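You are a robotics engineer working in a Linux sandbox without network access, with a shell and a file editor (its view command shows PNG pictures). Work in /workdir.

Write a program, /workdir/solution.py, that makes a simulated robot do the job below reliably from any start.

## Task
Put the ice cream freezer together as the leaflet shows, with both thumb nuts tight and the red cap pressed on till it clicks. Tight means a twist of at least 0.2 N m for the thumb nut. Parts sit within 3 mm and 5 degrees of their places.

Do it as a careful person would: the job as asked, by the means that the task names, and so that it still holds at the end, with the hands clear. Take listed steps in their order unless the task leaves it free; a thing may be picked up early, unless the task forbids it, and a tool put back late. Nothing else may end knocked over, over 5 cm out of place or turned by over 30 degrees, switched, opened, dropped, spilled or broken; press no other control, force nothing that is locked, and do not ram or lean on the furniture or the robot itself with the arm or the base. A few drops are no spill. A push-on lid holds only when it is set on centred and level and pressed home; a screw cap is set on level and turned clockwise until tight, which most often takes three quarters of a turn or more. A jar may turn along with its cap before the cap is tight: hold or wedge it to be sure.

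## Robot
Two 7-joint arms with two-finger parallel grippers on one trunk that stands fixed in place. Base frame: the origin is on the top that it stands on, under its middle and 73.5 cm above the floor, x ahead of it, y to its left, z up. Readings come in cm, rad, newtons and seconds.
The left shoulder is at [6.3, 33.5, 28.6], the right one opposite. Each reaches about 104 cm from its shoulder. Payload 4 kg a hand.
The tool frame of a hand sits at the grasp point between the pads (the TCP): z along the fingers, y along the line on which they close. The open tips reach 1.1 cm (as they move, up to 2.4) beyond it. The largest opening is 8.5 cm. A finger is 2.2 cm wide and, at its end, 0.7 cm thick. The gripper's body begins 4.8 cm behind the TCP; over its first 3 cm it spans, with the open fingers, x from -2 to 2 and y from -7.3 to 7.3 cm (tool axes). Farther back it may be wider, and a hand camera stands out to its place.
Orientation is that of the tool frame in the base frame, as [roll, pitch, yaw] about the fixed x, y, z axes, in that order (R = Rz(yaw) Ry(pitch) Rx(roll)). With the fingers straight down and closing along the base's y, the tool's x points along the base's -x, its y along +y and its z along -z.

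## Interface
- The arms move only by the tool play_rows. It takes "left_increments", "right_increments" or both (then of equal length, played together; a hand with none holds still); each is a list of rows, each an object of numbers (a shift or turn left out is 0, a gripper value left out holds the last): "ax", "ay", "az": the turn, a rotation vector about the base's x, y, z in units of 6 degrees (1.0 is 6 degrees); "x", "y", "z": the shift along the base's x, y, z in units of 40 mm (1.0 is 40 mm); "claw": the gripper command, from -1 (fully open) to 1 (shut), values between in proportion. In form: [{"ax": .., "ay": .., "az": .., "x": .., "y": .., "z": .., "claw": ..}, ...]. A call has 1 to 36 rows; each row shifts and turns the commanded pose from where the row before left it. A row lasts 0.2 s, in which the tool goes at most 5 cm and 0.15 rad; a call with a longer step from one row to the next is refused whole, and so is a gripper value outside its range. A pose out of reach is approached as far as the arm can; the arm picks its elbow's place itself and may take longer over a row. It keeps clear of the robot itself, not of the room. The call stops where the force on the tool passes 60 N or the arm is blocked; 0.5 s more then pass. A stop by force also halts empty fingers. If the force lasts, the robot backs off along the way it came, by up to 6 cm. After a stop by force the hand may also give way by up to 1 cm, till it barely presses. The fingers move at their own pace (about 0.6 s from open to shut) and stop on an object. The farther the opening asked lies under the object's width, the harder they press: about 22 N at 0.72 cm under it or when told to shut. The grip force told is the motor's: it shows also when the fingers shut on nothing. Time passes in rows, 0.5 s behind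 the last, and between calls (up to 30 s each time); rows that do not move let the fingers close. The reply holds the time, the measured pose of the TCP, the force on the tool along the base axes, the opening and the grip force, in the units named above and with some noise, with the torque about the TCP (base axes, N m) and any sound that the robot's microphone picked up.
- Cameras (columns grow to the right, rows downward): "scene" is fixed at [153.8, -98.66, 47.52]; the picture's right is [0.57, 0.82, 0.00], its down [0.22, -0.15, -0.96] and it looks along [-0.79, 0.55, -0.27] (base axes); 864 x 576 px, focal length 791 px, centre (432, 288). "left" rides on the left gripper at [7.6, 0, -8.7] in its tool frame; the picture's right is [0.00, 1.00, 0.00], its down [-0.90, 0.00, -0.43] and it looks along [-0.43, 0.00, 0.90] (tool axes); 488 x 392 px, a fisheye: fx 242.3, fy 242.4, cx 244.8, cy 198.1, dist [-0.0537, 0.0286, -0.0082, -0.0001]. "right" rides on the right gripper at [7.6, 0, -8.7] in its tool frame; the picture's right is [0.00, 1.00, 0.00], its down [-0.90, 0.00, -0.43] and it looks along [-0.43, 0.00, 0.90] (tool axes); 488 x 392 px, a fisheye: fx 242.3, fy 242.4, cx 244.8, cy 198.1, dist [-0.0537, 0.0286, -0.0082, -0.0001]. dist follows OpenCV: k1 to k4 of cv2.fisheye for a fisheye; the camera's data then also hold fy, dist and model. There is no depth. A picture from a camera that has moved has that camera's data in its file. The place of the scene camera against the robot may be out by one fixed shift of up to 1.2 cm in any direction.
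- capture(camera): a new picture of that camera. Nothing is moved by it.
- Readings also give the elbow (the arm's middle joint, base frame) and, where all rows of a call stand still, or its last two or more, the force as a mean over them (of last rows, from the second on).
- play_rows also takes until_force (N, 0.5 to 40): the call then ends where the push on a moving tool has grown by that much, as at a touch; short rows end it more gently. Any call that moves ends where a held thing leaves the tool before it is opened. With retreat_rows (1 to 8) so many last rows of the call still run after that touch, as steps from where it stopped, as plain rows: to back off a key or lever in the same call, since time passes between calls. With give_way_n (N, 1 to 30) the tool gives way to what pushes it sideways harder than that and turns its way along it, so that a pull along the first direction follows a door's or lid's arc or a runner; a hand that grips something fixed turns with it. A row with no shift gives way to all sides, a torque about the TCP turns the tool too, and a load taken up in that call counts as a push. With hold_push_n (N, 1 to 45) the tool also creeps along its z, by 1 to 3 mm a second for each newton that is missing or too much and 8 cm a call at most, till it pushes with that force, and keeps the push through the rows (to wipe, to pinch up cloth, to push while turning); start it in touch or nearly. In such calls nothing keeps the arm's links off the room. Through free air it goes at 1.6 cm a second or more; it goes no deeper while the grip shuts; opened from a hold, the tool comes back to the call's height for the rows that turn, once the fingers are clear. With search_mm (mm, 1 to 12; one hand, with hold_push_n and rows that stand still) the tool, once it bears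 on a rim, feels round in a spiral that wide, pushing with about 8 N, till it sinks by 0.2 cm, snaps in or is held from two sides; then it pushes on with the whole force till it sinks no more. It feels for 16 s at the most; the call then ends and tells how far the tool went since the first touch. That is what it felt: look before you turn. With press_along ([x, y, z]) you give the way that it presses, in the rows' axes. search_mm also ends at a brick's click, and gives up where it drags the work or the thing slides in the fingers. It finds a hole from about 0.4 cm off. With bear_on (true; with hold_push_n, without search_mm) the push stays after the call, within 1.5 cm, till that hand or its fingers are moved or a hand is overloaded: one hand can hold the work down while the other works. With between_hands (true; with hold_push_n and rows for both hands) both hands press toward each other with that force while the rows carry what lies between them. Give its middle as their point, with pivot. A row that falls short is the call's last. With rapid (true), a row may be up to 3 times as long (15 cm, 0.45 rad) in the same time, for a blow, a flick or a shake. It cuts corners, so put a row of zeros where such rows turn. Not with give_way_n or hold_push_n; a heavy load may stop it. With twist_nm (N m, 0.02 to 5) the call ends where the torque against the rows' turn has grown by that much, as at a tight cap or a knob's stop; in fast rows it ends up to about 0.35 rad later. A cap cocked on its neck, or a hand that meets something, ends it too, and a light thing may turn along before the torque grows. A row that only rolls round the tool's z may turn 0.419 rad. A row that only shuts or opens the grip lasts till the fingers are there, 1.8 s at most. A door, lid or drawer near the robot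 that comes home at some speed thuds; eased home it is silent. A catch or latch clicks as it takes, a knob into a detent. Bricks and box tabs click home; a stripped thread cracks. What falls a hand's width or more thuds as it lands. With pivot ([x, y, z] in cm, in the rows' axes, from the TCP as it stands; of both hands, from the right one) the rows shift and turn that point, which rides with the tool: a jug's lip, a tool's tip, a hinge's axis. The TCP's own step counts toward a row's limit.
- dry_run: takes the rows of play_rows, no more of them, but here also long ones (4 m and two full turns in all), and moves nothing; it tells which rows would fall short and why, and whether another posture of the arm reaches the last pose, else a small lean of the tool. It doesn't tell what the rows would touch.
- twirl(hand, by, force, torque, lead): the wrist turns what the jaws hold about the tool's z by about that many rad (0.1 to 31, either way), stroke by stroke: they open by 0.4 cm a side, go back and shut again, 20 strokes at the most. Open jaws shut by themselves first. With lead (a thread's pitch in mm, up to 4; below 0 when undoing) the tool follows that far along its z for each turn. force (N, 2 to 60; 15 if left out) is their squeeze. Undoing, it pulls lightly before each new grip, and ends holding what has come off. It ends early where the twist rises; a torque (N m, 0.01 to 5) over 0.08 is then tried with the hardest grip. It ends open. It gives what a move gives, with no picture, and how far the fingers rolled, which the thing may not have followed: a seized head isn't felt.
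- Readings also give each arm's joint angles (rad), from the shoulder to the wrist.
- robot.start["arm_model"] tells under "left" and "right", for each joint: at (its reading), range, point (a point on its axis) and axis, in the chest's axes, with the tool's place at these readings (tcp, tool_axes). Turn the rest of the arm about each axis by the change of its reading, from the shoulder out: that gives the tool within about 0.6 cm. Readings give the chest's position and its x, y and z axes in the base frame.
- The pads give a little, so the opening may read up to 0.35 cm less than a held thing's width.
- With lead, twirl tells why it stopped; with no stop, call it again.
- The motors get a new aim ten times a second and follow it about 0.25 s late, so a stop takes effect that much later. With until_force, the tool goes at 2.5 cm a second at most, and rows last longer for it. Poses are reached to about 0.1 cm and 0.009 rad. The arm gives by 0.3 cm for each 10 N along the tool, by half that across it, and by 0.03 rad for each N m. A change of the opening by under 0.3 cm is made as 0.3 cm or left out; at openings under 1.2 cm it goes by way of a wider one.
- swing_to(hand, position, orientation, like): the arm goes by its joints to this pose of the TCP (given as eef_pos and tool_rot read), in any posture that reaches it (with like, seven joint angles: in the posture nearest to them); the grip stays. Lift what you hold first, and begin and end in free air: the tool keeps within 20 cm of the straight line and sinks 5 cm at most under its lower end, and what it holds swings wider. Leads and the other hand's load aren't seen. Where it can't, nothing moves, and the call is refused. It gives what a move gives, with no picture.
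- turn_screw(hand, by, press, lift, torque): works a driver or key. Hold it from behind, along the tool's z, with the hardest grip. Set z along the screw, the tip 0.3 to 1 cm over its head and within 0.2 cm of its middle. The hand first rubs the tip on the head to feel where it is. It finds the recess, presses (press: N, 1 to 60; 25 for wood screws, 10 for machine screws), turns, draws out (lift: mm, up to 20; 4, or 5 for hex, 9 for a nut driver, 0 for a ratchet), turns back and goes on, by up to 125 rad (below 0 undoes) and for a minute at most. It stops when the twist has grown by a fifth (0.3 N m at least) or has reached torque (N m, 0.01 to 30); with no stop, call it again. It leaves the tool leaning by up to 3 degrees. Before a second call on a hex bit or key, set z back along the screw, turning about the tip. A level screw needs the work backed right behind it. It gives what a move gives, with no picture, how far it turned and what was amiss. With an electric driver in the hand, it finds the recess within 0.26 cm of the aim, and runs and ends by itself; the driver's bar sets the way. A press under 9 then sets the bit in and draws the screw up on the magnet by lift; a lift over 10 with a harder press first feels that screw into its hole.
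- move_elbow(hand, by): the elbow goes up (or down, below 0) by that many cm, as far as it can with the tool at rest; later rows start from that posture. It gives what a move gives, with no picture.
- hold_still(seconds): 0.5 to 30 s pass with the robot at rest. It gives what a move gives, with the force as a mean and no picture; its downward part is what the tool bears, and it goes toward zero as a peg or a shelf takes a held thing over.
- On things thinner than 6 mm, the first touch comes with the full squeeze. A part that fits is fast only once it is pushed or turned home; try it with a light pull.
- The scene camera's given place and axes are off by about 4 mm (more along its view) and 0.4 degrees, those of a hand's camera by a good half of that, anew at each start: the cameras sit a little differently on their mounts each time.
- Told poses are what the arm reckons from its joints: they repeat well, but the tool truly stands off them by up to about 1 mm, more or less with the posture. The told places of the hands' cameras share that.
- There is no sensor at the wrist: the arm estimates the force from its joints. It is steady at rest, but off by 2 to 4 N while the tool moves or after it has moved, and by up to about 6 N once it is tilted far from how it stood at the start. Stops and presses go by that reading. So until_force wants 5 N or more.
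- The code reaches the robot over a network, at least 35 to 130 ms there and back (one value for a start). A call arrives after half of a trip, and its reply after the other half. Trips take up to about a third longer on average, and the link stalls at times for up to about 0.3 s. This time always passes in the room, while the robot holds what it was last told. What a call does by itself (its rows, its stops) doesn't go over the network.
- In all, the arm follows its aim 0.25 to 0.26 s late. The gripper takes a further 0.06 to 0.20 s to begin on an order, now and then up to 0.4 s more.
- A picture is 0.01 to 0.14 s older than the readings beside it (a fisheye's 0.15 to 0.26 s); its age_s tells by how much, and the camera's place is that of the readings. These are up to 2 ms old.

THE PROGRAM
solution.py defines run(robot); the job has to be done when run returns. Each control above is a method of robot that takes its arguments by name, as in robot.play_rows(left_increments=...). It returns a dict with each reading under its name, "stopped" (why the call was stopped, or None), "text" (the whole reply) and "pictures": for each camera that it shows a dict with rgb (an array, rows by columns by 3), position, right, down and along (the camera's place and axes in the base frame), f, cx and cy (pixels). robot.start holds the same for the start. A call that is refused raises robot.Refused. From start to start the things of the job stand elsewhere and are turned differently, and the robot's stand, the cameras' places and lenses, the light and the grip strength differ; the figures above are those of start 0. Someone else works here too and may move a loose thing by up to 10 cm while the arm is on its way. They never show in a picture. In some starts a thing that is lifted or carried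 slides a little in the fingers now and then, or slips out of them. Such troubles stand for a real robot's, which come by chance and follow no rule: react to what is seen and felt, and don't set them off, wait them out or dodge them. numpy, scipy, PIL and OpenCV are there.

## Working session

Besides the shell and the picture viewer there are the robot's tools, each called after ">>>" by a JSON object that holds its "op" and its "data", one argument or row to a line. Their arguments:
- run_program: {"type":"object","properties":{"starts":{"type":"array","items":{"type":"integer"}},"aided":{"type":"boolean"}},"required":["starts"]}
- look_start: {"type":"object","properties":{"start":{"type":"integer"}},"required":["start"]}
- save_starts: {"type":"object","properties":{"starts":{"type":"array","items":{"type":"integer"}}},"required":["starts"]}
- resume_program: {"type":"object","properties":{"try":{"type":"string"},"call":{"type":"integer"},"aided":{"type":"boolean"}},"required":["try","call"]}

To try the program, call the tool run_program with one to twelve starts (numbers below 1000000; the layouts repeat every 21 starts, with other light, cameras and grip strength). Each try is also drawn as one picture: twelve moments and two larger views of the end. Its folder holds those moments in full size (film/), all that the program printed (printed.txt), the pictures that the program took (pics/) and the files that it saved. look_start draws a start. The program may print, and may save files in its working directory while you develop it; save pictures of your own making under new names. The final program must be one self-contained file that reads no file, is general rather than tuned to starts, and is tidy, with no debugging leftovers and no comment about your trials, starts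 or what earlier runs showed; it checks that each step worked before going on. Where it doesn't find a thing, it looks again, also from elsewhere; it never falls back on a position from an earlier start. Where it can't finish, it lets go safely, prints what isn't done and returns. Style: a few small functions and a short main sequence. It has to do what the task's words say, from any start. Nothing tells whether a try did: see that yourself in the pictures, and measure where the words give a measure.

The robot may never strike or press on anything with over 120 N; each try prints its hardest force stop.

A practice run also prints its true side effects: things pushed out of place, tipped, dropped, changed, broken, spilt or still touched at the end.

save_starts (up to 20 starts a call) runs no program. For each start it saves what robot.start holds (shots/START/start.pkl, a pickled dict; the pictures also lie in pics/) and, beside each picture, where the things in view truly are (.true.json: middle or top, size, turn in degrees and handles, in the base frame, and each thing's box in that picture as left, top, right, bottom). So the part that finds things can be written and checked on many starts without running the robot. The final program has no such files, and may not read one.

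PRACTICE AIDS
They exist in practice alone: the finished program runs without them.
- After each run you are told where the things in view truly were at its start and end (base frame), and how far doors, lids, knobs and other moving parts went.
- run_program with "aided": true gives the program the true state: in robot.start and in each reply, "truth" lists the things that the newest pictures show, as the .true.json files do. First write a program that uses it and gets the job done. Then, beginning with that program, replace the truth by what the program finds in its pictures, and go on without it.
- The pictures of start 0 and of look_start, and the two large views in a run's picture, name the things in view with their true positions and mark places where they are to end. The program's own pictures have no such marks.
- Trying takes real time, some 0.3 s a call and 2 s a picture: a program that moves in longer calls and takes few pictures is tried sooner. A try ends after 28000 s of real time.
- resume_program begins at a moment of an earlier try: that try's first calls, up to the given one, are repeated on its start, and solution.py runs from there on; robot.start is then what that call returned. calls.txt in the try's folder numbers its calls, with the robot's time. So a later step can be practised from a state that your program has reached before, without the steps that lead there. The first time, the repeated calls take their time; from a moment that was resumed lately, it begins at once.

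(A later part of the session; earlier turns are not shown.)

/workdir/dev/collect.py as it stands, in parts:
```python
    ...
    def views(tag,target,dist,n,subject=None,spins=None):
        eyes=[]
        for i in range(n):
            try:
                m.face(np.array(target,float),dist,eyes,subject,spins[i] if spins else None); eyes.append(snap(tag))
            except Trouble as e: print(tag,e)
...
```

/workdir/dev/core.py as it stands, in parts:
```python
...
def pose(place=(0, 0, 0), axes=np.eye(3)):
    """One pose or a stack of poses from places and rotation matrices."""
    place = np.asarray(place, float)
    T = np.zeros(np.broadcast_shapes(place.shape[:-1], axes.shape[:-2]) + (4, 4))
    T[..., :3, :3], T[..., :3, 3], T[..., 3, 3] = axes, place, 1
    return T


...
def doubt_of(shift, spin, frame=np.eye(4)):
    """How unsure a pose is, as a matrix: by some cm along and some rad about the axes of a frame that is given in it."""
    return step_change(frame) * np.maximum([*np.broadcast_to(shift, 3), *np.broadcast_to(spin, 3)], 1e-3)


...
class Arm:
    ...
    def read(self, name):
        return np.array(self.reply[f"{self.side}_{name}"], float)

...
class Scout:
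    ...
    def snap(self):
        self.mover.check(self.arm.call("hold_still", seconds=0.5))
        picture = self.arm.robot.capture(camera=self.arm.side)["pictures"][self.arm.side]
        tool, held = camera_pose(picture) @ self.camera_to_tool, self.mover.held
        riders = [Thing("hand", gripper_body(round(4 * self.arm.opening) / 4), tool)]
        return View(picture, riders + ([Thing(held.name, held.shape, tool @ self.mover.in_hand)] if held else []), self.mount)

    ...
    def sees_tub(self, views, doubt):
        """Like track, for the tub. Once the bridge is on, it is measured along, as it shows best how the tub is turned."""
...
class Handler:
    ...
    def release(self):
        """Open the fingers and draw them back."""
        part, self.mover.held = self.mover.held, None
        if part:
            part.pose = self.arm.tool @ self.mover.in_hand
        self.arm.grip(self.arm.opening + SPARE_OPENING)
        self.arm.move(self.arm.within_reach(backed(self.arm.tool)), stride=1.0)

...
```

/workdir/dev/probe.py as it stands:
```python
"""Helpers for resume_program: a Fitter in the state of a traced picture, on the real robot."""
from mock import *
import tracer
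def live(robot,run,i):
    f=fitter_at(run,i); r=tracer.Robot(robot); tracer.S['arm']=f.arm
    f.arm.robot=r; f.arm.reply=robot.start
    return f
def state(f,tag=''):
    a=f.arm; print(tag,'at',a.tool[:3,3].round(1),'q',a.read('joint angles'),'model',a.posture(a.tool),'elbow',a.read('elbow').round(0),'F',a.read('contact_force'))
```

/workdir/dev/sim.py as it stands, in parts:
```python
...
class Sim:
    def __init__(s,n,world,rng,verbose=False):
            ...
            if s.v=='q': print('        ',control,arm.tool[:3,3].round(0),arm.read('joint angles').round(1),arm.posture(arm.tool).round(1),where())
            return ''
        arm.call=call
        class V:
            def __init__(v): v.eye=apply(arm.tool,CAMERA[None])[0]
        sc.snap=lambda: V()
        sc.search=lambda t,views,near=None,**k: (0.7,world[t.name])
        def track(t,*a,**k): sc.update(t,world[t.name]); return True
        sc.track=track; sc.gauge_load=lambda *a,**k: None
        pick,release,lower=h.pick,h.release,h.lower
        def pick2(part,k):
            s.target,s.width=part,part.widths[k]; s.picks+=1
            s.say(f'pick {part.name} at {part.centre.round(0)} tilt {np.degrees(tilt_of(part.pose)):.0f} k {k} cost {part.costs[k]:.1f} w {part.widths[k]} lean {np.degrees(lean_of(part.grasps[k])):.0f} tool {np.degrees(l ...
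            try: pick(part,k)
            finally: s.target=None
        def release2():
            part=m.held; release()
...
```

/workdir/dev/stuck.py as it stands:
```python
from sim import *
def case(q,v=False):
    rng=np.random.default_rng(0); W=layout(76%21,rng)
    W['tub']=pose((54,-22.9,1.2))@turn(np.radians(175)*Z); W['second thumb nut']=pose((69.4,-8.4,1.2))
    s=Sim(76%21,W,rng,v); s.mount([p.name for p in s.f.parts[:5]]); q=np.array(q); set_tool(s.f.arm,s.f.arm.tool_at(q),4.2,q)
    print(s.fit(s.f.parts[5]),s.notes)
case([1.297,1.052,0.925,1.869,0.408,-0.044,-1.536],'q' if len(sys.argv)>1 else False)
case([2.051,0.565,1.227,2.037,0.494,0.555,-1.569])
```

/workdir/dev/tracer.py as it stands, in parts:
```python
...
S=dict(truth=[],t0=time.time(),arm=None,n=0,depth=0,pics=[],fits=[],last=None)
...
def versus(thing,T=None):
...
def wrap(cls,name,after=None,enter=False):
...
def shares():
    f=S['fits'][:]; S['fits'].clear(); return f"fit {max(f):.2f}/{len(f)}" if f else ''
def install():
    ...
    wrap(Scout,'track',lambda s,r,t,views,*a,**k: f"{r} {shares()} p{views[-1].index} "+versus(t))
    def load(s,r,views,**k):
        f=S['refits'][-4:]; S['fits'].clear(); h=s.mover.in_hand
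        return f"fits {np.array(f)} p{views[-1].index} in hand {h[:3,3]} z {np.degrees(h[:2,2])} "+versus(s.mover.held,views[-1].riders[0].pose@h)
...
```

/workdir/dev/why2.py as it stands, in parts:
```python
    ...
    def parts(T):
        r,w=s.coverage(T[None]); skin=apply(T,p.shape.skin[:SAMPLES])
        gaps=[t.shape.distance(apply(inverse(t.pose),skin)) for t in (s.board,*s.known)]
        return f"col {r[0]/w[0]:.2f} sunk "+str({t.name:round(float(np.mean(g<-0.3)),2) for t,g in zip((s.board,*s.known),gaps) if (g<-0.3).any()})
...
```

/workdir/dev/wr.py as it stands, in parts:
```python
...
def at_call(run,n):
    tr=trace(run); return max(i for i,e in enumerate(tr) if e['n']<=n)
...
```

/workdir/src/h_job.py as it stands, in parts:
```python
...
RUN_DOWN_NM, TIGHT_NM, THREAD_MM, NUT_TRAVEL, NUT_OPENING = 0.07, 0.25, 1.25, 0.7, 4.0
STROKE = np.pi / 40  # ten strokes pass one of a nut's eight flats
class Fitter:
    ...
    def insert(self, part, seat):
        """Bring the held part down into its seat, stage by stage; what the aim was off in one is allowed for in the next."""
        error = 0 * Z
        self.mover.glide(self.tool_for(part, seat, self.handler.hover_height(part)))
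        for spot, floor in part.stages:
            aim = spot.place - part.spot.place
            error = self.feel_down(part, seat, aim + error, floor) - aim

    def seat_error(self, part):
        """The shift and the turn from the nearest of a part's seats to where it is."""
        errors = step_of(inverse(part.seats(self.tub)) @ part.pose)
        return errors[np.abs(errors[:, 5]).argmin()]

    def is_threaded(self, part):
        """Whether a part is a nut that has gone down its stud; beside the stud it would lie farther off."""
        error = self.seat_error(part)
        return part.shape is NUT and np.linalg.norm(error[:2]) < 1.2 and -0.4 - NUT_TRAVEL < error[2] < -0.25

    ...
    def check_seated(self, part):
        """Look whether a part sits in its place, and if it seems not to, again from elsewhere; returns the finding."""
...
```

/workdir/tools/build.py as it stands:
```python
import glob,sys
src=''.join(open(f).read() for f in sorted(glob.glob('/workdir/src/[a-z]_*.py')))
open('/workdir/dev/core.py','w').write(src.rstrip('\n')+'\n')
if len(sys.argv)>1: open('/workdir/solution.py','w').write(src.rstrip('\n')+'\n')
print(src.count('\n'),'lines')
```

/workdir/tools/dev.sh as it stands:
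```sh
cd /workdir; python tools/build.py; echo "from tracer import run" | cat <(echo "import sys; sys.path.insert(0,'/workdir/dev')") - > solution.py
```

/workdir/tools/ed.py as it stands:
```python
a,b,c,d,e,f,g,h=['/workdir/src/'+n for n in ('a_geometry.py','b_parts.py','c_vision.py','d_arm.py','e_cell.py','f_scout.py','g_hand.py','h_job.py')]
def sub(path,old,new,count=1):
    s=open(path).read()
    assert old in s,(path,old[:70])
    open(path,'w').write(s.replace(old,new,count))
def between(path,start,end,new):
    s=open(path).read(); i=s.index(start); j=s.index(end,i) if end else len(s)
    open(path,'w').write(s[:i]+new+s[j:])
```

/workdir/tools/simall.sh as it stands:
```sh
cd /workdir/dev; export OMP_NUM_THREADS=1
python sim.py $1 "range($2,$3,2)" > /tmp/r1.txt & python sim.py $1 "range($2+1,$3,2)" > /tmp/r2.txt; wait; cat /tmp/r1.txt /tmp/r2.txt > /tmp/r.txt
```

```bash
cd /workdir; python tools/build.py; sed -n '/def is_threaded/,/def put_on/p;/def wring/,/def press_home/p' src/h_job.py; cat > dev/wr2.py <<'E'
from probe import *
from wr import at_call
def run(robot):
    f=live(robot,'057_start68',at_call('057_start68',968)); nut=f.parts[4]
    for p in f.parts[:5]: p.mounted=True
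    for p in f.parts[:4]: p.done=True
    about_nut = doubt_of(0.3 * (X + Y), STROKE / 2 * Z, pose(nut.spot.point[:3]))
    print('before',tracer.versus(f.tub))
    print(f.scout.sees_tub([f.scout.snap()],about_nut),tracer.versus(f.tub))
    f.handler.release(); nut.pose[2, 3] = f.tub.pose[2, 3] + nut.height - NUT_TRAVEL / 2
    print(f.check_seated(nut),f.seat_error(nut),f.is_threaded(nut)); print(tracer.versus(f.tub)); print(tracer.versus(nut))
E
cat > solution.py <<'E'
import sys; sys.path.insert(0,'/workdir/dev')
from wr2 import run
E
```

```text
1534 lines
    def is_threaded(self, part):
        """Whether a part is a nut that has gone down its stud; beside the stud it would lie farther off."""
        error = self.seat_error(part)
        return part.shape is NUT and np.linalg.norm(error[:2]) < 1.2 and -0.4 - NUT_TRAVEL < error[2] < -0.25

    def lies_in_seat(self, part):
        error = self.seat_error(part)
        askew = np.linalg.norm(error[3:5]) > 0.12 or len(part.yaws) == 2 and abs(error[5]) > 0.08
        return self.is_threaded(part) or np.linalg.norm(error[:2]) < 0.4 and abs(error[2]) < 0.3 and not askew

    def check_seated(self, part):
        """Look whether a part sits in its place, and if it seems not to, again from elsewhere; returns the finding."""
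        for _ in range(2):
            views = self.scout.views_of(part.pose[:3, 3] * (X + Y) + 22.5 * Z, 17, [None] * 2, part)
            self.scout.track_tub(views)
            if self.scout.track(part, views, doubt_of(0.15, (0.01, 0.01, 0.03)), least=0.35) and self.lies_in_seat(part):
                return True
        part.mounted = False
        return False

    def put_on(self, part, shunned):
    def wring(self, nut):
        """Twist the nut as hard as the fingers can, or till the tub begins to turn along; returns the greatest twist."""
        start, twists, tubs = self.arm.tool @ turn(self.arm.read("joint angles")[6] * Z), [], []
        about_nut = doubt_of(0.3 * (X + Y), STROKE / 2 * Z, pose(nut.spot.point[:3]))
        for step in list(range(10)) * 4:
            self.mover.check(self.arm.move(start @ turn(step * STROKE * Z)))
            if not self.scout.sees_tub([self.scout.snap()], about_nut):
                raise Trouble("the tub was lost from sight")
            tubs.append(self.tub.pose)
            if yaw_of(inverse(tubs[-1]) @ tubs[0]) > 0.06:
                break
            twists.append(self.stroke())
        return max(twists)

    def tighten(self, nut):
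        """Run a nut down its stud and twist it fast; returns whether it is down and tight."""
        self.reach_over(nut, NUT_OPENING, 0.45)
        tight = self.run_down() and self.wring(nut) > TIGHT_NM
        self.handler.release()
        nut.pose[2, 3] = self.tub.pose[2, 3] + nut.height - NUT_TRAVEL / 2  # halfway, so that the look favours neither end
        return self.check_seated(nut) and tight and self.seat_error(nut)[2] < 0.3 - NUT_TRAVEL

    def press_home(self, cap, forces):
```

>>> {"op": "resume_program", "data": {
  "try": "057_start68",
  "call": 966,
  "aided": true
}}

```text
start 68: the program ran to its end; ended at 1533 s after 10 calls; force stops 0; side effects: none; picture: runs/060_start68/film.png
truly, at the start (base frame, cm): pine freezer tub middle [64.0, -11.6, 10.0], turned 5.0 degrees; cream can middle [38.9, -20.6, 7.3], turned 154.0 degrees; dasher middle [26.8, -8.1, 10.3], turned 150.0 degrees; can lid middle [16.4, -23.5, 2.4], turned 180.0 degrees; top bridge middle [73.3, -25.3, 2.3], turned -2.0 degrees; freezer crank middle [81.7, -36.3, 4.1], turned -91.0 degrees; thumb nut middle [62.5, -39.5, 1.3], turned -111.0 degrees; thumb nut middle [56.9, -33.5, 2.0], turned 165.0 degrees; crank cap middle [41.9, -29.1, 2.1], turned -20.0 degrees; leaflet middle [66.5, 15.5, 13.3], turned -16.0 degrees; blue pastry board middle [49.6, -21.0, 0.6], turned -2.0 degrees; mill crank middle [43.0, 45.9, 39.7], turned to 0.0 degrees (shut 0.0, open 360.0)
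truly, at the end (base frame, cm): pine freezer tub middle [64.1, -11.2, 10.0], turned 5.0 degrees; cream can middle [64.2, -11.1, 8.7], turned 86.0 degrees; dasher middle [64.1, -11.0, 12.1], turned -174.0 degrees; can lid middle [64.1, -11.0, 15.2], turned -98.0 degrees; top bridge middle [64.0, -11.1, 17.5], turned 4.0 degrees; freezer crank middle [81.7, -36.3, 4.1], turned -91.0 degrees; thumb nut middle [62.5, -39.5, 1.3], turned -111.0 degrees; thumb nut middle [74.0, -10.4, 18.1], turned 104.0 degrees; crank cap middle [41.9, -29.1, 2.1], turned -20.0 degrees; mill crank middle [43.0, 45.9, 39.7], turned to 0.0 degrees (shut 0.0, open 360.0); leaflet middle [66.5, 15.5, 13.3], turned -16.0 degrees; blue pastry board middle [49.6, -21.0, 0.6], turned -2.0 degrees; hand coffee mill middle [43.0, 52.0, 26.5], turned -90.0 degrees; green cutting board middle [51.0, -11.5, -14.5], turned 0.0 degrees
truly, parts that move: mill crank turns from 0 (shut) to 360 (open) degrees: 0 at the start, 0 to 0 on the way, 0 at the end; grounds drawer slides from 0 (shut) to 80 (open) mm: -0 at the start, -0 to -0 on the way, -0 at the end
before tub [ 64.13 -11.44   9.98] tilt 0.1 yaw 2.0
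True tub [ 64.05 -11.22   9.98] tilt 0.1 yaw 5.2 | err [-0.05 -0.12 -0.02] true tilt 0 yaw 5.0
True [ 0.    0.02 -0.67 -0.01  0.    0.  ] True
tub [ 64.14 -11.07   9.98] tilt 0.1 yaw 4.3 | err [ 0.04  0.13 -0.02] true tilt 0 yaw 5.0
first thumb nut [ 73.98 -10.33  18.19] tilt 0.3 yaw 109.3 | err [-0.02  0.07  0.09] true tilt 0 yaw 104.0
```

```bash
cd /workdir; python - <<'E'
import sys; sys.path.insert(0,'tools')
from ed import *
sub('/workdir/dev/sim.py',"sc.track=track;","sc.track=track; sc.sees_tub=lambda *a: track(f.tub);")
sub('/workdir/dev/tracer.py',"    def load(s,r,views,**k):","""    wrap(Scout,'sees_tub',lambda s,r,views,*a: S['fits'] and f"{r} {shares()} p{views[-1].index} "+versus(s.tub))
    def load(s,r,views,**k):""")
E
bash tools/simall.sh whole 0 21; grep -c . /tmp/r.txt; grep -E "FAIL|!|Trace|Error" /tmp/r.txt | cut -c1-250; cd dev; python stuck.py; cd ..; bash tools/dev.sh; cat solution.py
```

```text
21
True ['drift locate/examine/close_ups/views_of/face']
True ['drift locate/examine/close_ups/views_of/face']
1534 lines
import sys; sys.path.insert(0,'/workdir/dev')
from tracer import run
```

>>> {"op": "run_program", "data": {
  "starts": [68,85,87,88,89,90,91,92,93,94,95,96],
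  "aided": true
}}

```text
start 68: the program ran to its end; ended at 1913 s after 795 calls; force stops 0; side effects: none; picture: runs/061_start68/film.png
truly, at the start (base frame, cm): pine freezer tub middle [64.0, -11.6, 10.0], turned 5.0 degrees; cream can middle [38.9, -20.6, 7.3], turned 154.0 degrees; dasher middle [26.8, -8.1, 10.3], turned 150.0 degrees; can lid middle [16.4, -23.5, 2.4], turned 180.0 degrees; top bridge middle [73.3, -25.3, 2.3], turned -2.0 degrees; freezer crank middle [81.7, -36.3, 4.1], turned -91.0 degrees; thumb nut middle [62.5, -39.5, 1.3], turned -111.0 degrees; thumb nut middle [56.9, -33.5, 2.0], turned 165.0 degrees; crank cap middle [41.9, -29.1, 2.1], turned -20.0 degrees; leaflet middle [66.5, 15.5, 13.3], turned -16.0 degrees; blue pastry board middle [49.6, -21.0, 0.6], turned -2.0 degrees; mill crank middle [43.0, 45.9, 39.7], turned to 0.0 degrees (shut 0.0, open 360.0)
truly, at the end (base frame, cm): pine freezer tub middle [64.0, -11.7, 10.0], turned -7.0 degrees; cream can middle [64.0, -11.6, 8.7], turned 71.0 degrees; dasher middle [64.0, -11.6, 12.1], turned 174.0 degrees; can lid middle [64.0, -11.6, 15.2], turned 129.0 degrees; top bridge middle [64.0, -11.7, 17.5], turned -7.0 degrees; freezer crank middle [67.2, -11.9, 21.3], turned -5.0 degrees; thumb nut middle [73.8, -13.0, 18.1], turned -2.0 degrees; thumb nut middle [54.2, -10.5, 18.1], turned 151.0 degrees; crank cap middle [64.0, -11.6, 21.2], turned 41.0 degrees; mill crank middle [43.0, 45.9, 39.7], turned to 0.0 degrees (shut 0.0, open 360.0); blue pastry board middle [49.6, -21.0, 0.6], turned -2.0 degrees; leaflet middle [66.5, 15.5, 13.3], turned -16.0 degrees; hand coffee mill middle [43.0, 52.0, 26.5], turned -90.0 degrees; grounds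 drawer middle [40.7, 52.0, 19.8], slid to -0.0 (shut 0.0, open 8.0)
truly, parts that move: mill crank turns from 0 (shut) to 360 (open) degrees: 0 at the start, 0 to 0 on the way, 0 at the end; grounds drawer slides from 0 (shut) to 80 (open) mm: -0 at the start, -0 to -0 on the way, -0 at the end
The freezer is put together.

start 85: the program ran to its end; ended at 1828 s after 759 calls; force stops 0; side effects: none; picture: runs/061_start85/film.png
truly, at the start (base frame, cm): pine freezer tub middle [48.1, -16.5, 10.0], turned 0.0 degrees; cream can middle [29.5, -10.2, 7.3], turned 97.0 degrees; dasher middle [-3.3, -15.8, 2.0], turned 100.0 degrees; can lid middle [19.2, -31.0, 2.4], turned 0.0 degrees; top bridge middle [71.9, -23.8, 2.3], turned 0.0 degrees; freezer crank middle [71.5, -31.8, 4.1], turned -54.0 degrees; thumb nut middle [44.0, -33.0, 2.0], turned 119.0 degrees; thumb nut middle [50.6, -34.7, 2.0], turned 66.0 degrees; crank cap middle [57.4, -28.8, 2.1], turned 67.0 degrees; leaflet middle [69.3, 13.1, 13.3], turned -4.0 degrees; blue pastry board middle [48.1, -20.5, 0.6], turned 0.0 degrees
truly, at the end (base frame, cm): pine freezer tub middle [48.1, -17.0, 10.0], turned -9.0 degrees; cream can middle [48.3, -17.0, 8.7], turned 41.0 degrees; dasher middle [48.3, -17.0, 12.1], turned -9.0 degrees; can lid middle [48.3, -17.0, 15.2], turned -22.0 degrees; top bridge middle [48.2, -17.0, 17.5], turned -9.0 degrees; freezer crank middle [51.5, -17.5, 21.3], turned -9.0 degrees; thumb nut middle [57.9, -18.7, 18.1], turned 105.0 degrees; thumb nut middle [38.4, -15.4, 18.1], turned 59.0 degrees; crank cap middle [48.3, -17.0, 21.2], turned 93.0 degrees; mill crank middle [33.0, 45.9, 39.7], turned to 0.0 degrees (shut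 0.0, open 360.0); blue pastry board middle [48.1, -20.5, 0.6], turned 0.0 degrees; hand coffee mill middle [33.0, 52.0, 26.5], turned -90.0 degrees; mortar middle [61.0, 49.0, 20.3], turned 90.0 degrees
truly, parts that move: mill crank turns from 0 (shut) to 360 (open) degrees: 0 at the start, 0 to 0 on the way, 0 at the end; grounds drawer slides from 0 (shut) to 80 (open) mm: -0 at the start, -0 to -0 on the way, -0 at the end
The freezer is put together.

start 87: the program ran to its end; ended at 2170 s after 970 calls; force stops 0; side effects: none; picture: runs/061_start87/film.png
truly, at the start (base frame, cm): pine freezer tub middle [48.6, -24.1, 10.0], turned 83.0 degrees; cream can middle [32.2, -10.1, 7.3], turned -3.0 degrees; dasher middle [1.5, -22.3, 2.0], turned -93.0 degrees; can lid middle [22.0, -31.3, 2.4], turned 0.0 degrees; top bridge middle [74.8, -18.5, 2.3], turned -143.0 degrees; freezer crank middle [64.9, -34.3, 4.1], turned -132.0 degrees; thumb nut middle [81.5, -38.6, 1.1], turned -46.0 degrees; thumb nut middle [90.3, -33.1, 0.8], turned -143.0 degrees; crank cap middle [32.6, -27.4, 2.1], turned -179.0 degrees; blue pastry board middle [51.0, -21.0, 0.6], turned 0.0 degrees
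truly, at the end (base frame, cm): pine freezer tub middle [48.3, -23.7, 10.0], turned 75.0 degrees; cream can middle [48.3, -23.6, 8.7], turned -51.0 degrees; dasher middle [48.2, -23.5, 12.1], turned 73.0 degrees; can lid middle [48.2, -23.6, 15.2], turned -75.0 degrees; top bridge middle [48.2, -23.6, 17.5], turned -105.0 degrees; freezer crank middle [47.3, -26.6, 21.3], turned -107.0 degrees; thumb nut middle [45.7, -33.3, 18.1], turned -65.0 degrees; thumb nut middle [50.8, -14.2, 18.1], turned -70.0 degrees; crank cap middle [48.2, -23.5, 21.2], turned -168.0 degrees; mill crank middle [43.0, 45.9, 39.7], turned to 0.0 degrees (shut 0.0, open 360.0); hand coffee mill middle [43.0, 52.0, 26.5], turned -90.0 degrees; blue pastry board middle [51.0, -21.0, 0.6], turned 0.0 degrees; grounds drawer middle [40.8, 52.0, 19.8], slid to -0.0 (shut 0.0, open 8.0)
truly, parts that move: mill crank turns from 0 (shut) to 360 (open) degrees: 0 at the start, 0 to 0 on the way, 0 at the end; grounds drawer slides from 0 (shut) to 80 (open) mm: -0 at the start, -0 to -0 on the way, -0 at the end
first thumb nut: it slipped out of the fingers; trying again
The freezer is put together.

start 88: the program ran to its end; ended at 2273 s after 1192 calls; force stops 0; side effects: none; picture: runs/061_start88/film.png
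truly, at the start (base frame, cm): pine freezer tub middle [52.9, -14.7, 10.0], turned 1.0 degrees; cream can middle [49.5, -29.1, 7.3], turned -88.0 degrees; dasher middle [27.7, -17.3, 10.3], turned -52.0 degrees; can lid middle [20.2, -33.3, 2.2], turned -142.0 degrees; top bridge middle [76.8, -21.9, 2.3], turned 1.0 degrees; freezer crank middle [91.6, -31.2, 1.8], turned 54.0 degrees; thumb nut middle [74.0, -36.4, 1.3], turned 87.0 degrees; thumb nut middle [57.9, -34.1, 2.0], turned -108.0 degrees; crank cap middle [37.8, -25.5, 2.1], turned -174.0 degrees; blue pastry board middle [52.9, -18.7, 0.6], turned 1.0 degrees; leaflet middle [74.3, 16.3, 13.3], turned 7.0 degrees
truly, at the end (base frame, cm): pine freezer tub middle [52.6, -14.5, 10.0], turned -7.0 degrees; cream can middle [52.7, -14.5, 8.7], turned -110.0 degrees; dasher middle [52.8, -14.4, 12.1], turned -8.0 degrees; can lid middle [52.8, -14.4, 15.2], turned 128.0 degrees; top bridge middle [52.7, -14.5, 17.5], turned -7.0 degrees; freezer crank middle [56.0, -14.8, 21.3], turned -7.0 degrees; thumb nut middle [42.8, -13.3, 18.1], turned 67.0 degrees; thumb nut middle [62.4, -15.8, 18.1], turned -121.0 degrees; crank cap middle [52.8, -14.4, 21.2], turned -162.0 degrees; mill crank middle [43.0, 45.9, 39.7], turned to 0.0 degrees (shut 0.0, open 360.0); blue pastry board middle [52.9, -18.7, 0.6], turned 1.0 degrees; hand coffee mill middle [43.0, 52.0, 26.5], turned -90.0 degrees; leaflet middle [74.3, 16.3, 13.3], turned 7.0 degrees
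truly, parts that move: mill crank turns from 0 (shut) to 360 (open) degrees: 0 at the start, 0 to 0 on the way, 0 at the end; grounds drawer slides from 0 (shut) to 80 (open) mm: -0 at the start, -0 to -0 on the way, -0 at the end
The freezer is put together.

start 89: the program ran to its end; ended at 2441 s after 1108 calls; force stops 0; side effects: none; picture: runs/061_start89/film.png
truly, at the start (base frame, cm): pine freezer tub middle [64.0, -11.6, 10.0], turned 5.0 degrees; cream can middle [38.9, -20.6, 7.3], turned 154.0 degrees; dasher middle [26.8, -8.1, 10.3], turned 150.0 degrees; can lid middle [16.4, -23.5, 2.4], turned 180.0 degrees; top bridge middle [73.3, -25.3, 2.3], turned -2.0 degrees; freezer crank middle [81.7, -36.3, 4.1], turned -91.0 degrees; thumb nut middle [62.5, -39.5, 1.3], turned -111.0 degrees; thumb nut middle [56.9, -33.5, 2.0], turned 165.0 degrees; crank cap middle [41.9, -29.1, 2.1], turned -20.0 degrees; leaflet middle [66.5, 15.5, 13.3], turned -16.0 degrees; blue pastry board middle [49.6, -21.0, 0.6], turned -2.0 degrees; mill crank middle [43.0, 45.9, 39.7], turned to 0.0 degrees (shut 0.0, open 360.0)
truly, at the end (base frame, cm): pine freezer tub middle [64.2, -12.2, 10.0], turned -7.0 degrees; cream can middle [64.2, -12.3, 8.7], turned -24.0 degrees; dasher middle [64.3, -12.3, 12.1], turned 175.0 degrees; can lid middle [64.3, -12.3, 15.2], turned -129.0 degrees; top bridge middle [64.3, -12.2, 17.5], turned -6.0 degrees; freezer crank middle [67.5, -12.6, 21.3], turned -5.0 degrees; thumb nut middle [74.1, -13.3, 18.1], turned 45.0 degrees; thumb nut middle [54.4, -11.1, 18.1], turned 151.0 degrees; crank cap middle [64.3, -12.3, 21.2], turned 29.0 degrees; mill crank middle [43.0, 45.9, 39.7],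 turned to 0.0 degrees (shut 0.0, open 360.0); blue pastry board middle [49.6, -21.0, 0.6], turned -2.0 degrees; leaflet middle [66.5, 15.5, 13.3], turned -16.0 degrees; hand coffee mill middle [43.0, 52.0, 26.5], turned -90.0 degrees; grounds drawer middle [40.7, 52.0, 19.8], slid to -0.0 (shut 0.0, open 8.0)
truly, parts that move: mill crank turns from 0 (shut) to 360 (open) degrees: 0 at the start, 0 to 0 on the way, 0 at the end; grounds drawer slides from 0 (shut) to 80 (open) mm: -0 at the start, -0 to -0 on the way, -0 at the end
can: it slipped out of the fingers; trying again
can: the fingers did not close on it as they should; trying again
second thumb nut: it slipped out of the fingers; trying again
The freezer is put together.

start 90: the program ran to its end; ended at 2153 s after 968 calls; force stops 0; side effects: none; picture: runs/061_start90/film.png
truly, at the start (base frame, cm): pine freezer tub middle [50.4, -16.6, 10.0], turned -2.0 degrees; cream can middle [31.3, -19.3, 7.3], turned -2.0 degrees; dasher middle [29.7, -6.3, 10.3], turned 171.0 degrees; can lid middle [10.7, -16.0, 1.8], turned -120.0 degrees; top bridge middle [75.5, -24.9, 2.3], turned 161.0 degrees; freezer crank middle [90.5, -35.4, 1.3], turned -79.0 degrees; thumb nut middle [65.8, -36.8, 2.0], turned 51.0 degrees; thumb nut middle [51.2, -38.2, 1.2], turned 130.0 degrees; crank cap middle [45.5, -31.0, 2.1], turned 74.0 degrees; leaflet middle [75.0, 12.9, 13.3], turned 1.0 degrees; blue pastry board middle [50.3, -20.5, 0.6], turned -2.0 degrees
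truly, at the end (base frame, cm): pine freezer tub middle [49.9, -16.3, 10.0], turned -11.0 degrees; cream can middle [49.9, -16.2, 8.7], turned -52.0 degrees; dasher middle [49.8, -16.1, 12.1], turned 169.0 degrees; can lid middle [49.9, -16.2, 15.2], turned 118.0 degrees; top bridge middle [49.9, -16.2, 17.5], turned -11.0 degrees; freezer crank middle [53.0, -16.7, 21.3], turned -11.0 degrees; thumb nut middle [59.6, -18.3, 18.1], turned 42.0 degrees; thumb nut middle [40.2, -14.4, 18.1], turned -139.0 degrees; crank cap middle [49.8, -16.1, 21.2], turned 110.0 degrees; mill crank middle [43.0, 45.9, 39.7], turned to 0.0 degrees (shut 0.0, open 360.0); blue pastry board middle [50.3, -20.5, 0.6], turned -2.0 degrees; hand coffee mill middle [43.0, 52.0, 26.5], turned -90.0 degrees; leaflet middle [75.0, 12.9, 13.3], turned 1.0 degrees
truly, parts that move: mill crank turns from 0 (shut) to 360 (open) degrees: 0 at the start, 0 to 0 on the way, 0 at the end; grounds drawer slides from 0 (shut) to 80 (open) mm: -0 at the start, -0 to -0 on the way, -0 at the end
bridge: it slipped out of the fingers; trying again
red cap: the fingers did not close on it as they should; trying again
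The freezer is put together.

start 91: the program ran to its end; ended at 1873 s after 957 calls; force stops 0; side effects: none; picture: runs/061_start91/film.png
truly, at the start (base frame, cm): pine freezer tub middle [49.9, -19.5, 10.0], turned -88.0 degrees; cream can middle [32.5, -20.7, 7.3], turned -3.0 degrees; dasher middle [18.3, -14.9, 10.3], turned -79.0 degrees; can lid middle [24.3, -34.5, 2.4], turned -22.0 degrees; top bridge middle [83.6, -24.2, 2.3], turned -27.0 degrees; freezer crank middle [81.2, -36.1, 4.1], turned 65.0 degrees; thumb nut middle [72.1, -14.5, 2.0], turned 10.0 degrees; thumb nut middle [45.8, -36.0, 2.0], turned 50.0 degrees; crank cap middle [32.9, -29.3, 2.1], turned -7.0 degrees; leaflet middle [73.6, 14.3, 13.3], turned 10.0 degrees; blue pastry board middle [49.1, -21.0, 0.6], turned -2.0 degrees; mill crank middle [43.0, 45.9, 39.7], turned to 0.0 degrees (shut 0.0, open 360.0)
truly, at the end (base frame, cm): pine freezer tub middle [49.9, -19.4, 10.0], turned -96.0 degrees; cream can middle [49.9, -19.3, 8.7], turned -33.0 degrees; dasher middle [50.0, -19.4, 12.1], turned -96.0 degrees; can lid middle [49.9, -19.3, 15.2], turned -67.0 degrees; top bridge middle [49.9, -19.3, 17.5], turned -96.0 degrees; freezer crank middle [50.3, -16.1, 21.3], turned 84.0 degrees; thumb nut middle [51.0, -9.5, 18.1], turned -5.0 degrees; thumb nut middle [48.8, -29.2, 18.1], turned 56.0 degrees; crank cap middle [50.0, -19.3, 21.2], turned -7.0 degrees; mill crank middle [43.0, 45.9, 39.7], turned to 0.0 degrees (shut 0.0, open 360.0); blue pastry board middle [49.1, -21.0, 0.6], turned -2.0 degrees; hand coffee mill middle [43.0, 52.0, 26.5], turned -90.0 degrees
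truly, parts that move: mill crank turns from 0 (shut) to 360 (open) degrees: 0 at the start, 0 to 0 on the way, 0 at the end; grounds drawer slides from 0 (shut) to 80 (open) mm: -0 at the start, -0 to -0 on the way, -0 at the end
The freezer is put together.

start 92: the program ran to its end; ended at 1861 s after 763 calls; force stops 0; side effects: none; picture: runs/061_start92/film.png
truly, at the start (base frame, cm): pine freezer tub middle [52.3, -17.4, 10.0], turned 0.0 degrees; cream can middle [33.4, -18.0, 7.3], turned 90.0 degrees; dasher middle [19.5, -17.3, 10.3], turned 154.0 degrees; can lid middle [17.6, -34.5, 2.2], turned -102.0 degrees; top bridge middle [87.9, -26.3, 2.3], turned 88.0 degrees; freezer crank middle [71.6, -37.4, 4.1], turned 6.0 degrees; thumb nut middle [76.2, -31.5, 2.0], turned -169.0 degrees; thumb nut middle [73.7, -19.6, 2.0], turned 37.0 degrees; crank cap middle [42.7, -28.3, 2.1], turned 170.0 degrees; leaflet middle [75.8, 12.8, 13.3], turned -1.0 degrees; blue pastry board middle [52.3, -21.4, 0.6], turned 0.0 degrees
truly, at the end (base frame, cm): pine freezer tub middle [52.5, -17.4, 10.0], turned -10.0 degrees; cream can middle [52.6, -17.4, 8.7], turned 52.0 degrees; dasher middle [52.6, -17.3, 12.1], turned 171.0 degrees; can lid middle [52.6, -17.4, 15.2], turned -174.0 degrees; top bridge middle [52.6, -17.4, 17.5], turned 170.0 degrees; freezer crank middle [55.8, -17.8, 21.3], turned -9.0 degrees; thumb nut middle [62.2, -19.1, 18.1], turned 149.0 degrees; thumb nut middle [42.7, -15.7, 18.1], turned 21.0 degrees; crank cap middle [52.6, -17.3, 21.2], turned -135.0 degrees; mill crank middle [43.0, 45.9, 39.7], turned to 0.0 degrees (shut 0.0, open 360.0); blue pastry board middle [52.3, -21.4, 0.6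], turned 0.0 degrees; hand coffee mill middle [43.0, 52.0, 26.5], turned -90.0 degrees
truly, parts that move: mill crank turns from 0 (shut) to 360 (open) degrees: 0 at the start, 0 to 0 on the way, 0 at the end; grounds drawer slides from 0 (shut) to 80 (open) mm: -0 at the start, -0 to -0 on the way, -0 at the end
The freezer is put together.

start 93: the program ran to its end; ended at 1735 s after 774 calls; force stops 0; side effects: none; picture: runs/061_start93/film.png
truly, at the start (base frame, cm): pine freezer tub middle [51.2, -17.1, 10.0], turned 0.0 degrees; cream can middle [32.2, -20.7, 7.3], turned 0.0 degrees; dasher middle [29.6, -9.6, 10.3], turned -29.0 degrees; can lid middle [30.9, -32.6, 2.4], turned 75.0 degrees; top bridge middle [76.8, -19.6, 2.3], turned 170.0 degrees; freezer crank middle [77.9, -31.7, 4.1], turned -134.0 degrees; thumb nut middle [48.4, -36.9, 2.0], turned 162.0 degrees; thumb nut middle [63.3, -34.8, 2.0], turned 159.0 degrees; crank cap middle [40.0, -28.6, 2.1], turned -119.0 degrees; leaflet middle [75.1, 11.8, 13.3], turned 1.0 degrees; blue pastry board middle [51.2, -21.1, 0.6], turned 0.0 degrees; mill crank middle [43.0, 45.9, 39.7], turned to 0.0 degrees (shut 0.0, open 360.0)
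truly, at the end (base frame, cm): pine freezer tub middle [51.0, -17.0, 10.0], turned -9.0 degrees; cream can middle [51.1, -17.0, 8.7], turned -36.0 degrees; dasher middle [51.1, -17.1, 12.1], turned -9.0 degrees; can lid middle [51.1, -17.1, 15.2], turned 22.0 degrees; top bridge middle [51.1, -17.0, 17.5], turned 171.0 degrees; freezer crank middle [48.0, -16.6, 21.3], turned 171.0 degrees; thumb nut middle [60.8, -18.5, 18.1], turned 166.0 degrees; thumb nut middle [41.2, -15.5, 18.1], turned 147.0 degrees; crank cap middle [51.1, -17.1, 21.2], turned -93.0 degrees; mill crank middle [43.0, 45.9, 39.7], turned to 0.0 degrees (shut 0.0, open 360.0); blue pastry board middle [51.2, -21.1, 0.6], turned 0.0 degrees; hand coffee mill middle [43.0, 52.0, 26.5], turned -90.0 degrees; grounds drawer middle [40.8, 52.0, 19.8], slid to -0.0 (shut 0.0, open 8.0)
truly, parts that move: mill crank turns from 0 (shut) to 360 (open) degrees: 0 at the start, 0 to 0 on the way, 0 at the end; grounds drawer slides from 0 (shut) to 80 (open) mm: -0 at the start, -0 to -0 on the way, -0 at the end
The freezer is put together.

start 94: the program ran to its end; ended at 2097 s after 875 calls; force stops 0; side effects: none; picture: runs/061_start94/film.png
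truly, at the start (base frame, cm): pine freezer tub middle [55.2, -17.3, 10.0], turned 2.0 degrees; cream can middle [36.6, -30.1, 7.3], turned -28.0 degrees; dasher middle [24.2, -14.9, 10.3], turned 163.0 degrees; can lid middle [18.1, -32.5, 2.1], turned 99.0 degrees; top bridge middle [84.6, -16.1, 2.3], turned 23.0 degrees; freezer crank middle [87.7, -31.3, 4.1], turned -91.0 degrees; thumb nut middle [64.4, -34.8, 2.0], turned 60.0 degrees; thumb nut middle [75.9, -36.4, 2.0], turned -13.0 degrees; crank cap middle [52.6, -28.9, 2.1], turned 38.0 degrees; leaflet middle [70.2, 14.5, 13.3], turned -12.0 degrees; blue pastry board middle [55.3, -21.3, 0.6], turned 2.0 degrees
truly, at the end (base frame, cm): pine freezer tub middle [55.0, -17.1, 10.0], turned -6.0 degrees; cream can middle [55.1, -17.1, 8.7], turned -51.0 degrees; dasher middle [55.2, -17.2, 12.1], turned 173.0 degrees; can lid middle [55.2, -17.2, 15.2], turned -154.0 degrees; top bridge middle [55.1, -17.2, 17.5], turned -6.0 degrees; freezer crank middle [58.4, -17.6, 21.3], turned -8.0 degrees; thumb nut middle [64.9, -18.2, 18.1], turned 78.0 degrees; thumb nut middle [45.2, -16.0, 18.1], turned 6.0 degrees; crank cap middle [55.2, -17.2, 21.2], turned 3.0 degrees; mill crank middle [43.0, 45.9, 39.7], turned to 0.0 degrees (shut 0.0, open 360.0); blue pastry board middle [55.3, -21.3, 0.6], turned 2.0 degrees; hand coffee mill middle [43.0, 52.0, 26.5], turned -90.0 degrees; grounds drawer middle [40.7, 52.0, 19.8], slid to -0.0 (shut 0.0, open 8.0)
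truly, parts that move: mill crank turns from 0 (shut) to 360 (open) degrees: 0 at the start, 0 to 0 on the way, 0 at the end; grounds drawer slides from 0 (shut) to 80 (open) mm: -0 at the start, -0 to -0 on the way, -0 at the end
lid: it slipped out of the fingers; trying again
lid: the fingers did not close on it as they should; trying again
first thumb nut: it slipped out of the fingers; trying again
second thumb nut: it slipped out of the fingers; trying again
crank: it slipped out of the fingers; trying again
The freezer is put together.

start 95: the program ran to its end; ended at 2462 s after 1238 calls; force stops 0; side effects: none; picture: runs/061_start95/film.png
truly, at the start (base frame, cm): pine freezer tub middle [50.6, -16.5, 10.0], turned -1.0 degrees; cream can middle [31.5, -19.7, 7.3], turned -1.0 degrees; dasher middle [15.4, -9.8, 10.3], turned -52.0 degrees; can lid middle [23.2, -33.4, 2.4], turned 46.0 degrees; top bridge middle [87.6, -30.6, 2.2], turned -7.0 degrees; freezer crank middle [48.6, -35.5, 4.1], turned 99.0 degrees; thumb nut middle [74.5, -18.3, 2.0], turned -58.0 degrees; thumb nut middle [80.5, -17.2, 2.0], turned 70.0 degrees; crank cap middle [34.6, -10.4, 2.1], turned 3.0 degrees; leaflet middle [73.0, 15.3, 13.3], turned -4.0 degrees; blue pastry board middle [50.5, -20.5, 0.6], turned -1.0 degrees; mill crank middle [43.0, 45.9, 39.7], turned to 0.0 degrees (shut 0.0, open 360.0)
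truly, at the end (base frame, cm): pine freezer tub middle [50.5, -16.8, 10.0], turned -6.0 degrees; cream can middle [50.5, -16.8, 8.7], turned -40.0 degrees; dasher middle [50.5, -16.9, 12.1], turned 174.0 degrees; can lid middle [50.5, -16.9, 15.2], turned 26.0 degrees; top bridge middle [50.5, -16.8, 17.5], turned 173.0 degrees; freezer crank middle [47.3, -16.6, 21.3], turned 174.0 degrees; thumb nut middle [60.4, -17.9, 18.1], turned -121.0 degrees; thumb nut middle [40.7, -15.7, 18.1], turned 72.0 degrees; crank cap middle [50.5, -16.9, 21.2], turned -33.0 degrees; mill crank middle [43.0, 45.9, 39.7], turned to 0.0 degrees (shut 0.0, open 360.0); blue pastry board middle [50.5, -20.5, 0.6], turned -1.0 degrees; hand coffee mill middle [43.0, 52.0, 26.5], turned -90.0 degrees
truly, parts that move: mill crank turns from 0 (shut) to 360 (open) degrees: 0 at the start, 0 to 0 on the way, 0 at the end; grounds drawer slides from 0 (shut) to 80 (open) mm: -0 at the start, -0 to -0 on the way, -0 at the end
lid: it slipped out of the fingers; trying again
first thumb nut: it slipped out of the fingers; trying again
red cap: the fingers did not close on it as they should; trying again
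red cap: it slipped out of the fingers; trying again
The freezer is put together.

start 96: the program ran to its end; ended at 1860 s after 808 calls; force stops 0; side effects: none; picture: runs/061_start96/film.png
truly, at the start (base frame, cm): pine freezer tub middle [47.6, -14.4, 10.0], turned 92.0 degrees; cream can middle [29.7, -20.4, 7.3], turned 1.0 degrees; dasher middle [24.2, -9.6, 10.3], turned 73.0 degrees; can lid middle [11.2, -20.2, 2.1], turned 91.0 degrees; top bridge middle [69.7, -19.4, 2.3], turned -156.0 degrees; freezer crank middle [74.6, -31.5, 4.1], turned 89.0 degrees; thumb nut middle [51.4, -35.8, 2.0], turned 148.0 degrees; thumb nut middle [42.8, -34.5, 2.0], turned -114.0 degrees; crank cap middle [36.1, -31.3, 2.1], turned -93.0 degrees; leaflet middle [68.8, 13.7, 13.3], turned -13.0 degrees; blue pastry board middle [48.7, -20.5, 0.6], turned 1.0 degrees; green cutting board middle [46.0, -11.5, -14.5], turned 0.0 degrees
truly, at the end (base frame, cm): pine freezer tub middle [47.2, -14.1, 10.0], turned 82.0 degrees; cream can middle [47.2, -14.0, 8.7], turned 8.0 degrees; dasher middle [47.2, -14.0, 12.1], turned 82.0 degrees; can lid middle [47.2, -14.0, 15.2], turned -96.0 degrees; top bridge middle [47.2, -14.0, 17.5], turned -98.0 degrees; freezer crank middle [47.7, -10.8, 21.3], turned 82.0 degrees; thumb nut middle [48.5, -4.3, 18.1], turned 101.0 degrees; thumb nut middle [45.9, -24.0, 18.1], turned -123.0 degrees; crank cap middle [47.2, -14.0, 21.2], turned 25.0 degrees; mill crank middle [38.0, 45.9, 39.7], turned to 0.0 degrees (shut 0.0, open 360.0); blue pastry board middle [48.7, -20.5, 0.6], turned 1.0 degrees; hand coffee mill middle [38.0, 52.0, 26.5], turned -90.0 degrees; grounds drawer middle [35.7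, 52.0, 19.8], slid to -0.0 (shut 0.0, open 8.0); mortar middle [66.0, 49.0, 20.3], turned 90.0 degrees
truly, parts that move: grounds drawer slides from 0 (shut) to 80 (open) mm: -0 at the start, -0 to -0 on the way, -0 at the end; mill crank turns from 0 (shut) to 360 (open) degrees: 0 at the start, 0 to 0 on the way, 0 at the end
can: it slipped out of the fingers; trying again
can: it slipped out of the fingers; trying again
lid: it slipped out of the fingers; trying again
first thumb nut: it slipped out of the fingers; trying again
The freezer is put together.
```

```bash
cd /workdir; for d in runs/061_start*; do echo "${d: -2} tighten $(grep -c '> tighten' $d/log.txt) unseated $(grep -c 'check_seated False' $d/log.txt) lowers $(grep -c 'lower short' $d/log.txt) setdowns $(grep -c '> set_down' $d/log.txt) presses $(grep -c '> press_home' $d/log.txt) locate-tub $(grep -c '> locate tub' $d/log.txt) refused $(grep -c REFUSED $d/log.txt) | $(grep -h ' wring ' $d/log.txt | sed 's/.*wring //' | python -c "
import sys
print('; '.join((lambda v:f'{len(v)} strokes top {sorted(v)[-3:]}')([int(x) for x in l.split()]) for l in sys.stdin))")"; done; grep -h "heard" runs/061_start*/log.txt | sed 's/.*~ //' | cut -c1-90 | sort | uniq -c | sort -rn | head
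```

```text
68 tighten 2 unseated 0 lowers 36 setdowns 3 presses 1 locate-tub 0 refused 0 | 10 strokes top [31, 35, 38]; 16 strokes top [34, 44, 51]
85 tighten 2 unseated 0 lowers 34 setdowns 2 presses 1 locate-tub 0 refused 0 | 10 strokes top [30, 38, 39]; 13 strokes top [35, 37, 43]
87 tighten 2 unseated 0 lowers 63 setdowns 3 presses 1 locate-tub 0 refused 0 | 17 strokes top [32, 37, 40]; 16 strokes top [30, 30, 32]
88 tighten 2 unseated 0 lowers 34 setdowns 5 presses 1 locate-tub 0 refused 0 | 40 strokes top [34, 36, 39]; 40 strokes top [34, 35, 37]
89 tighten 3 unseated 0 lowers 39 setdowns 4 presses 1 locate-tub 0 refused 0 | 8 strokes top [31, 41, 48]; 27 strokes top [7, 9, 12]; 14 strokes top [39, 43, 46]
90 tighten 2 unseated 0 lowers 34 setdowns 3 presses 1 locate-tub 0 refused 0 | 22 strokes top [36, 38, 38]; 22 strokes top [40, 43, 48]
91 tighten 3 unseated 0 lowers 25 setdowns 0 presses 1 locate-tub 0 refused 0 | 40 strokes top [10, 11, 16]; 13 strokes top [29, 36, 51]; 14 strokes top [45, 47, 55]
92 tighten 2 unseated 0 lowers 29 setdowns 2 presses 1 locate-tub 0 refused 0 | 5 strokes top [32, 42, 46]; 19 strokes top [42, 53, 55]
93 tighten 2 unseated 0 lowers 33 setdowns 0 presses 1 locate-tub 0 refused 0 | 15 strokes top [29, 47, 52]; 20 strokes top [33, 39, 42]
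94 tighten 2 unseated 0 lowers 29 setdowns 2 presses 1 locate-tub 0 refused 0 | 14 strokes top [26, 35, 40]; 9 strokes top [24, 29, 38]
95 tighten 2 unseated 0 lowers 36 setdowns 1 presses 1 locate-tub 0 refused 0 | 40 strokes top [33, 39, 41]; 40 strokes top [42, 48, 59]
96 tighten 2 unseated 0 lowers 39 setdowns 1 presses 1 locate-tub 0 refused 0 | 12 strokes top [29, 34, 34]; 7 strokes top [32, 43, 52]
      3 play_rows ['heard: snap'] stopped in row 19 (right hand): the force on the tool changed by
      3 play_rows ['heard: snap'] stopped in row 18 (right hand): the force on the tool changed by
      2 play_rows ['heard: thud'] stopped in row 5 (right hand): the held thing left the tool; the
      2 play_rows ['heard: snap'] stopped in row 22 (right hand): the force on the tool changed by
      2 play_rows ['heard: snap'] stopped in row 17 (right hand): the force on the tool changed by
      1 swing_to ['heard: thud'] stopped (right hand): the held thing left the tool; the commanded
      1 play_rows ['heard: thud'] stopped in row 11 (right hand): the held thing left the tool; th
      1 play_rows ['heard: thud'] stopped in row 10 (right hand): the held thing left the tool; th
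      1 play_rows ['heard: snap'] stopped in row 25 (right hand): the force on the tool changed by
      1 play_rows ['heard: snap'] stopped in row 20 (right hand): the force on the tool changed by
```

```bash
cd /workdir; python - <<'E'
import sys; sys.path.insert(0,'tools')
from ed import *
sub(h,"        return max(twists)\n","        return np.mean(sorted(twists)[-2:])\n")
sub(h,"returns the greatest twist.","returns the twist reached.")
E
python tools/build.py x; mkdir -p tmp/src_062 && cp src/*.py tmp/src_062/; python - <<'E'
import ast,re,collections
s=open('/workdir/solution.py').read(); t=ast.parse(s)
print('longest line',max(map(len,s.splitlines())))
words=collections.Counter(re.findall(r'[A-Za-z_]\w*',s))
defs=[n.name for n in ast.walk(t) if isinstance(n,(ast.FunctionDef,ast.ClassDef))]+[x.id for n in t.body if isinstance(n,ast.Assign) for x in ast.walk(n.targets[0]) if isinstance(x,ast.Name)]+[a.asname or a.name for n in t.body if isinstance(n,(ast.Import,ast.ImportFrom)) for a in n.names]
print('used once',[d for d in defs if words[d]<2])
print('longest functions',sorted(((n.end_lineno-n.lineno+1,n.name) for n in ast.walk(t) if isinstance(n,ast.FunctionDef)),reverse=True)[:5])
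E
grep -nE "open\(|pickle|truth|imwrite|sys\.|print\(|time\." solution.py; grep -niE "#.*(start|trial|run |earlier|debug)" solution.py; sed -n 1,40p solution.py; bash tools/simall.sh whole 0 21; grep -c . /tmp/r.txt; grep -E "FAIL|!|Trace|Error" /tmp/r.txt | cut -c1-200
```

```text
1534 lines
longest line 139
used once ['run']
longest functions [(25, 'refine'), (22, 'freezer'), (19, 'feel_down'), (18, 'put_on'), (18, 'pick')]
1511:                print(f"{part.name}: {trouble}; trying again")
1531:        print("The freezer is put together.")
1533:        print(f"Stopped, as {reason}. Not fitted: {', '.join(part.name for part in fitter.parts if not part.done)}.")
"""Assemble the ice cream freezer with the right arm and its hand camera.

Every part is found by its colours, measured by fitting its edges in several
pictures, stood upright if need be, and lowered into place by sight and touch.
Lengths are in cm, angles in rad, and poses are 4 x 4 matrices in the base frame.
"""
from copy import copy
from functools import cached_property, lru_cache
from itertools import islice, product

import cv2
import numpy as np
from scipy.linalg import block_diag
from scipy.spatial.transform import Rotation

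X, Y, Z = np.eye(3)


class Trouble(Exception):
    """A step did not go as planned; the text says how."""


class Failure(Exception):
    """The job cannot be finished; the text says why."""


# ---------------------------------------------------------------- geometry

def unit(v):
    v = np.asarray(v, float)
    return v / np.maximum(np.linalg.norm(v, axis=-1, keepdims=True), 1e-12)


def pose(place=(0, 0, 0), axes=np.eye(3)):
    """One pose or a stack of poses from places and rotation matrices."""
    place = np.asarray(place, float)
    T = np.zeros(np.broadcast_shapes(place.shape[:-1], axes.shape[:-2]) + (4, 4))
    T[..., :3, :3], T[..., :3, 3], T[..., 3, 3] = axes, place, 1
    return T

21
```

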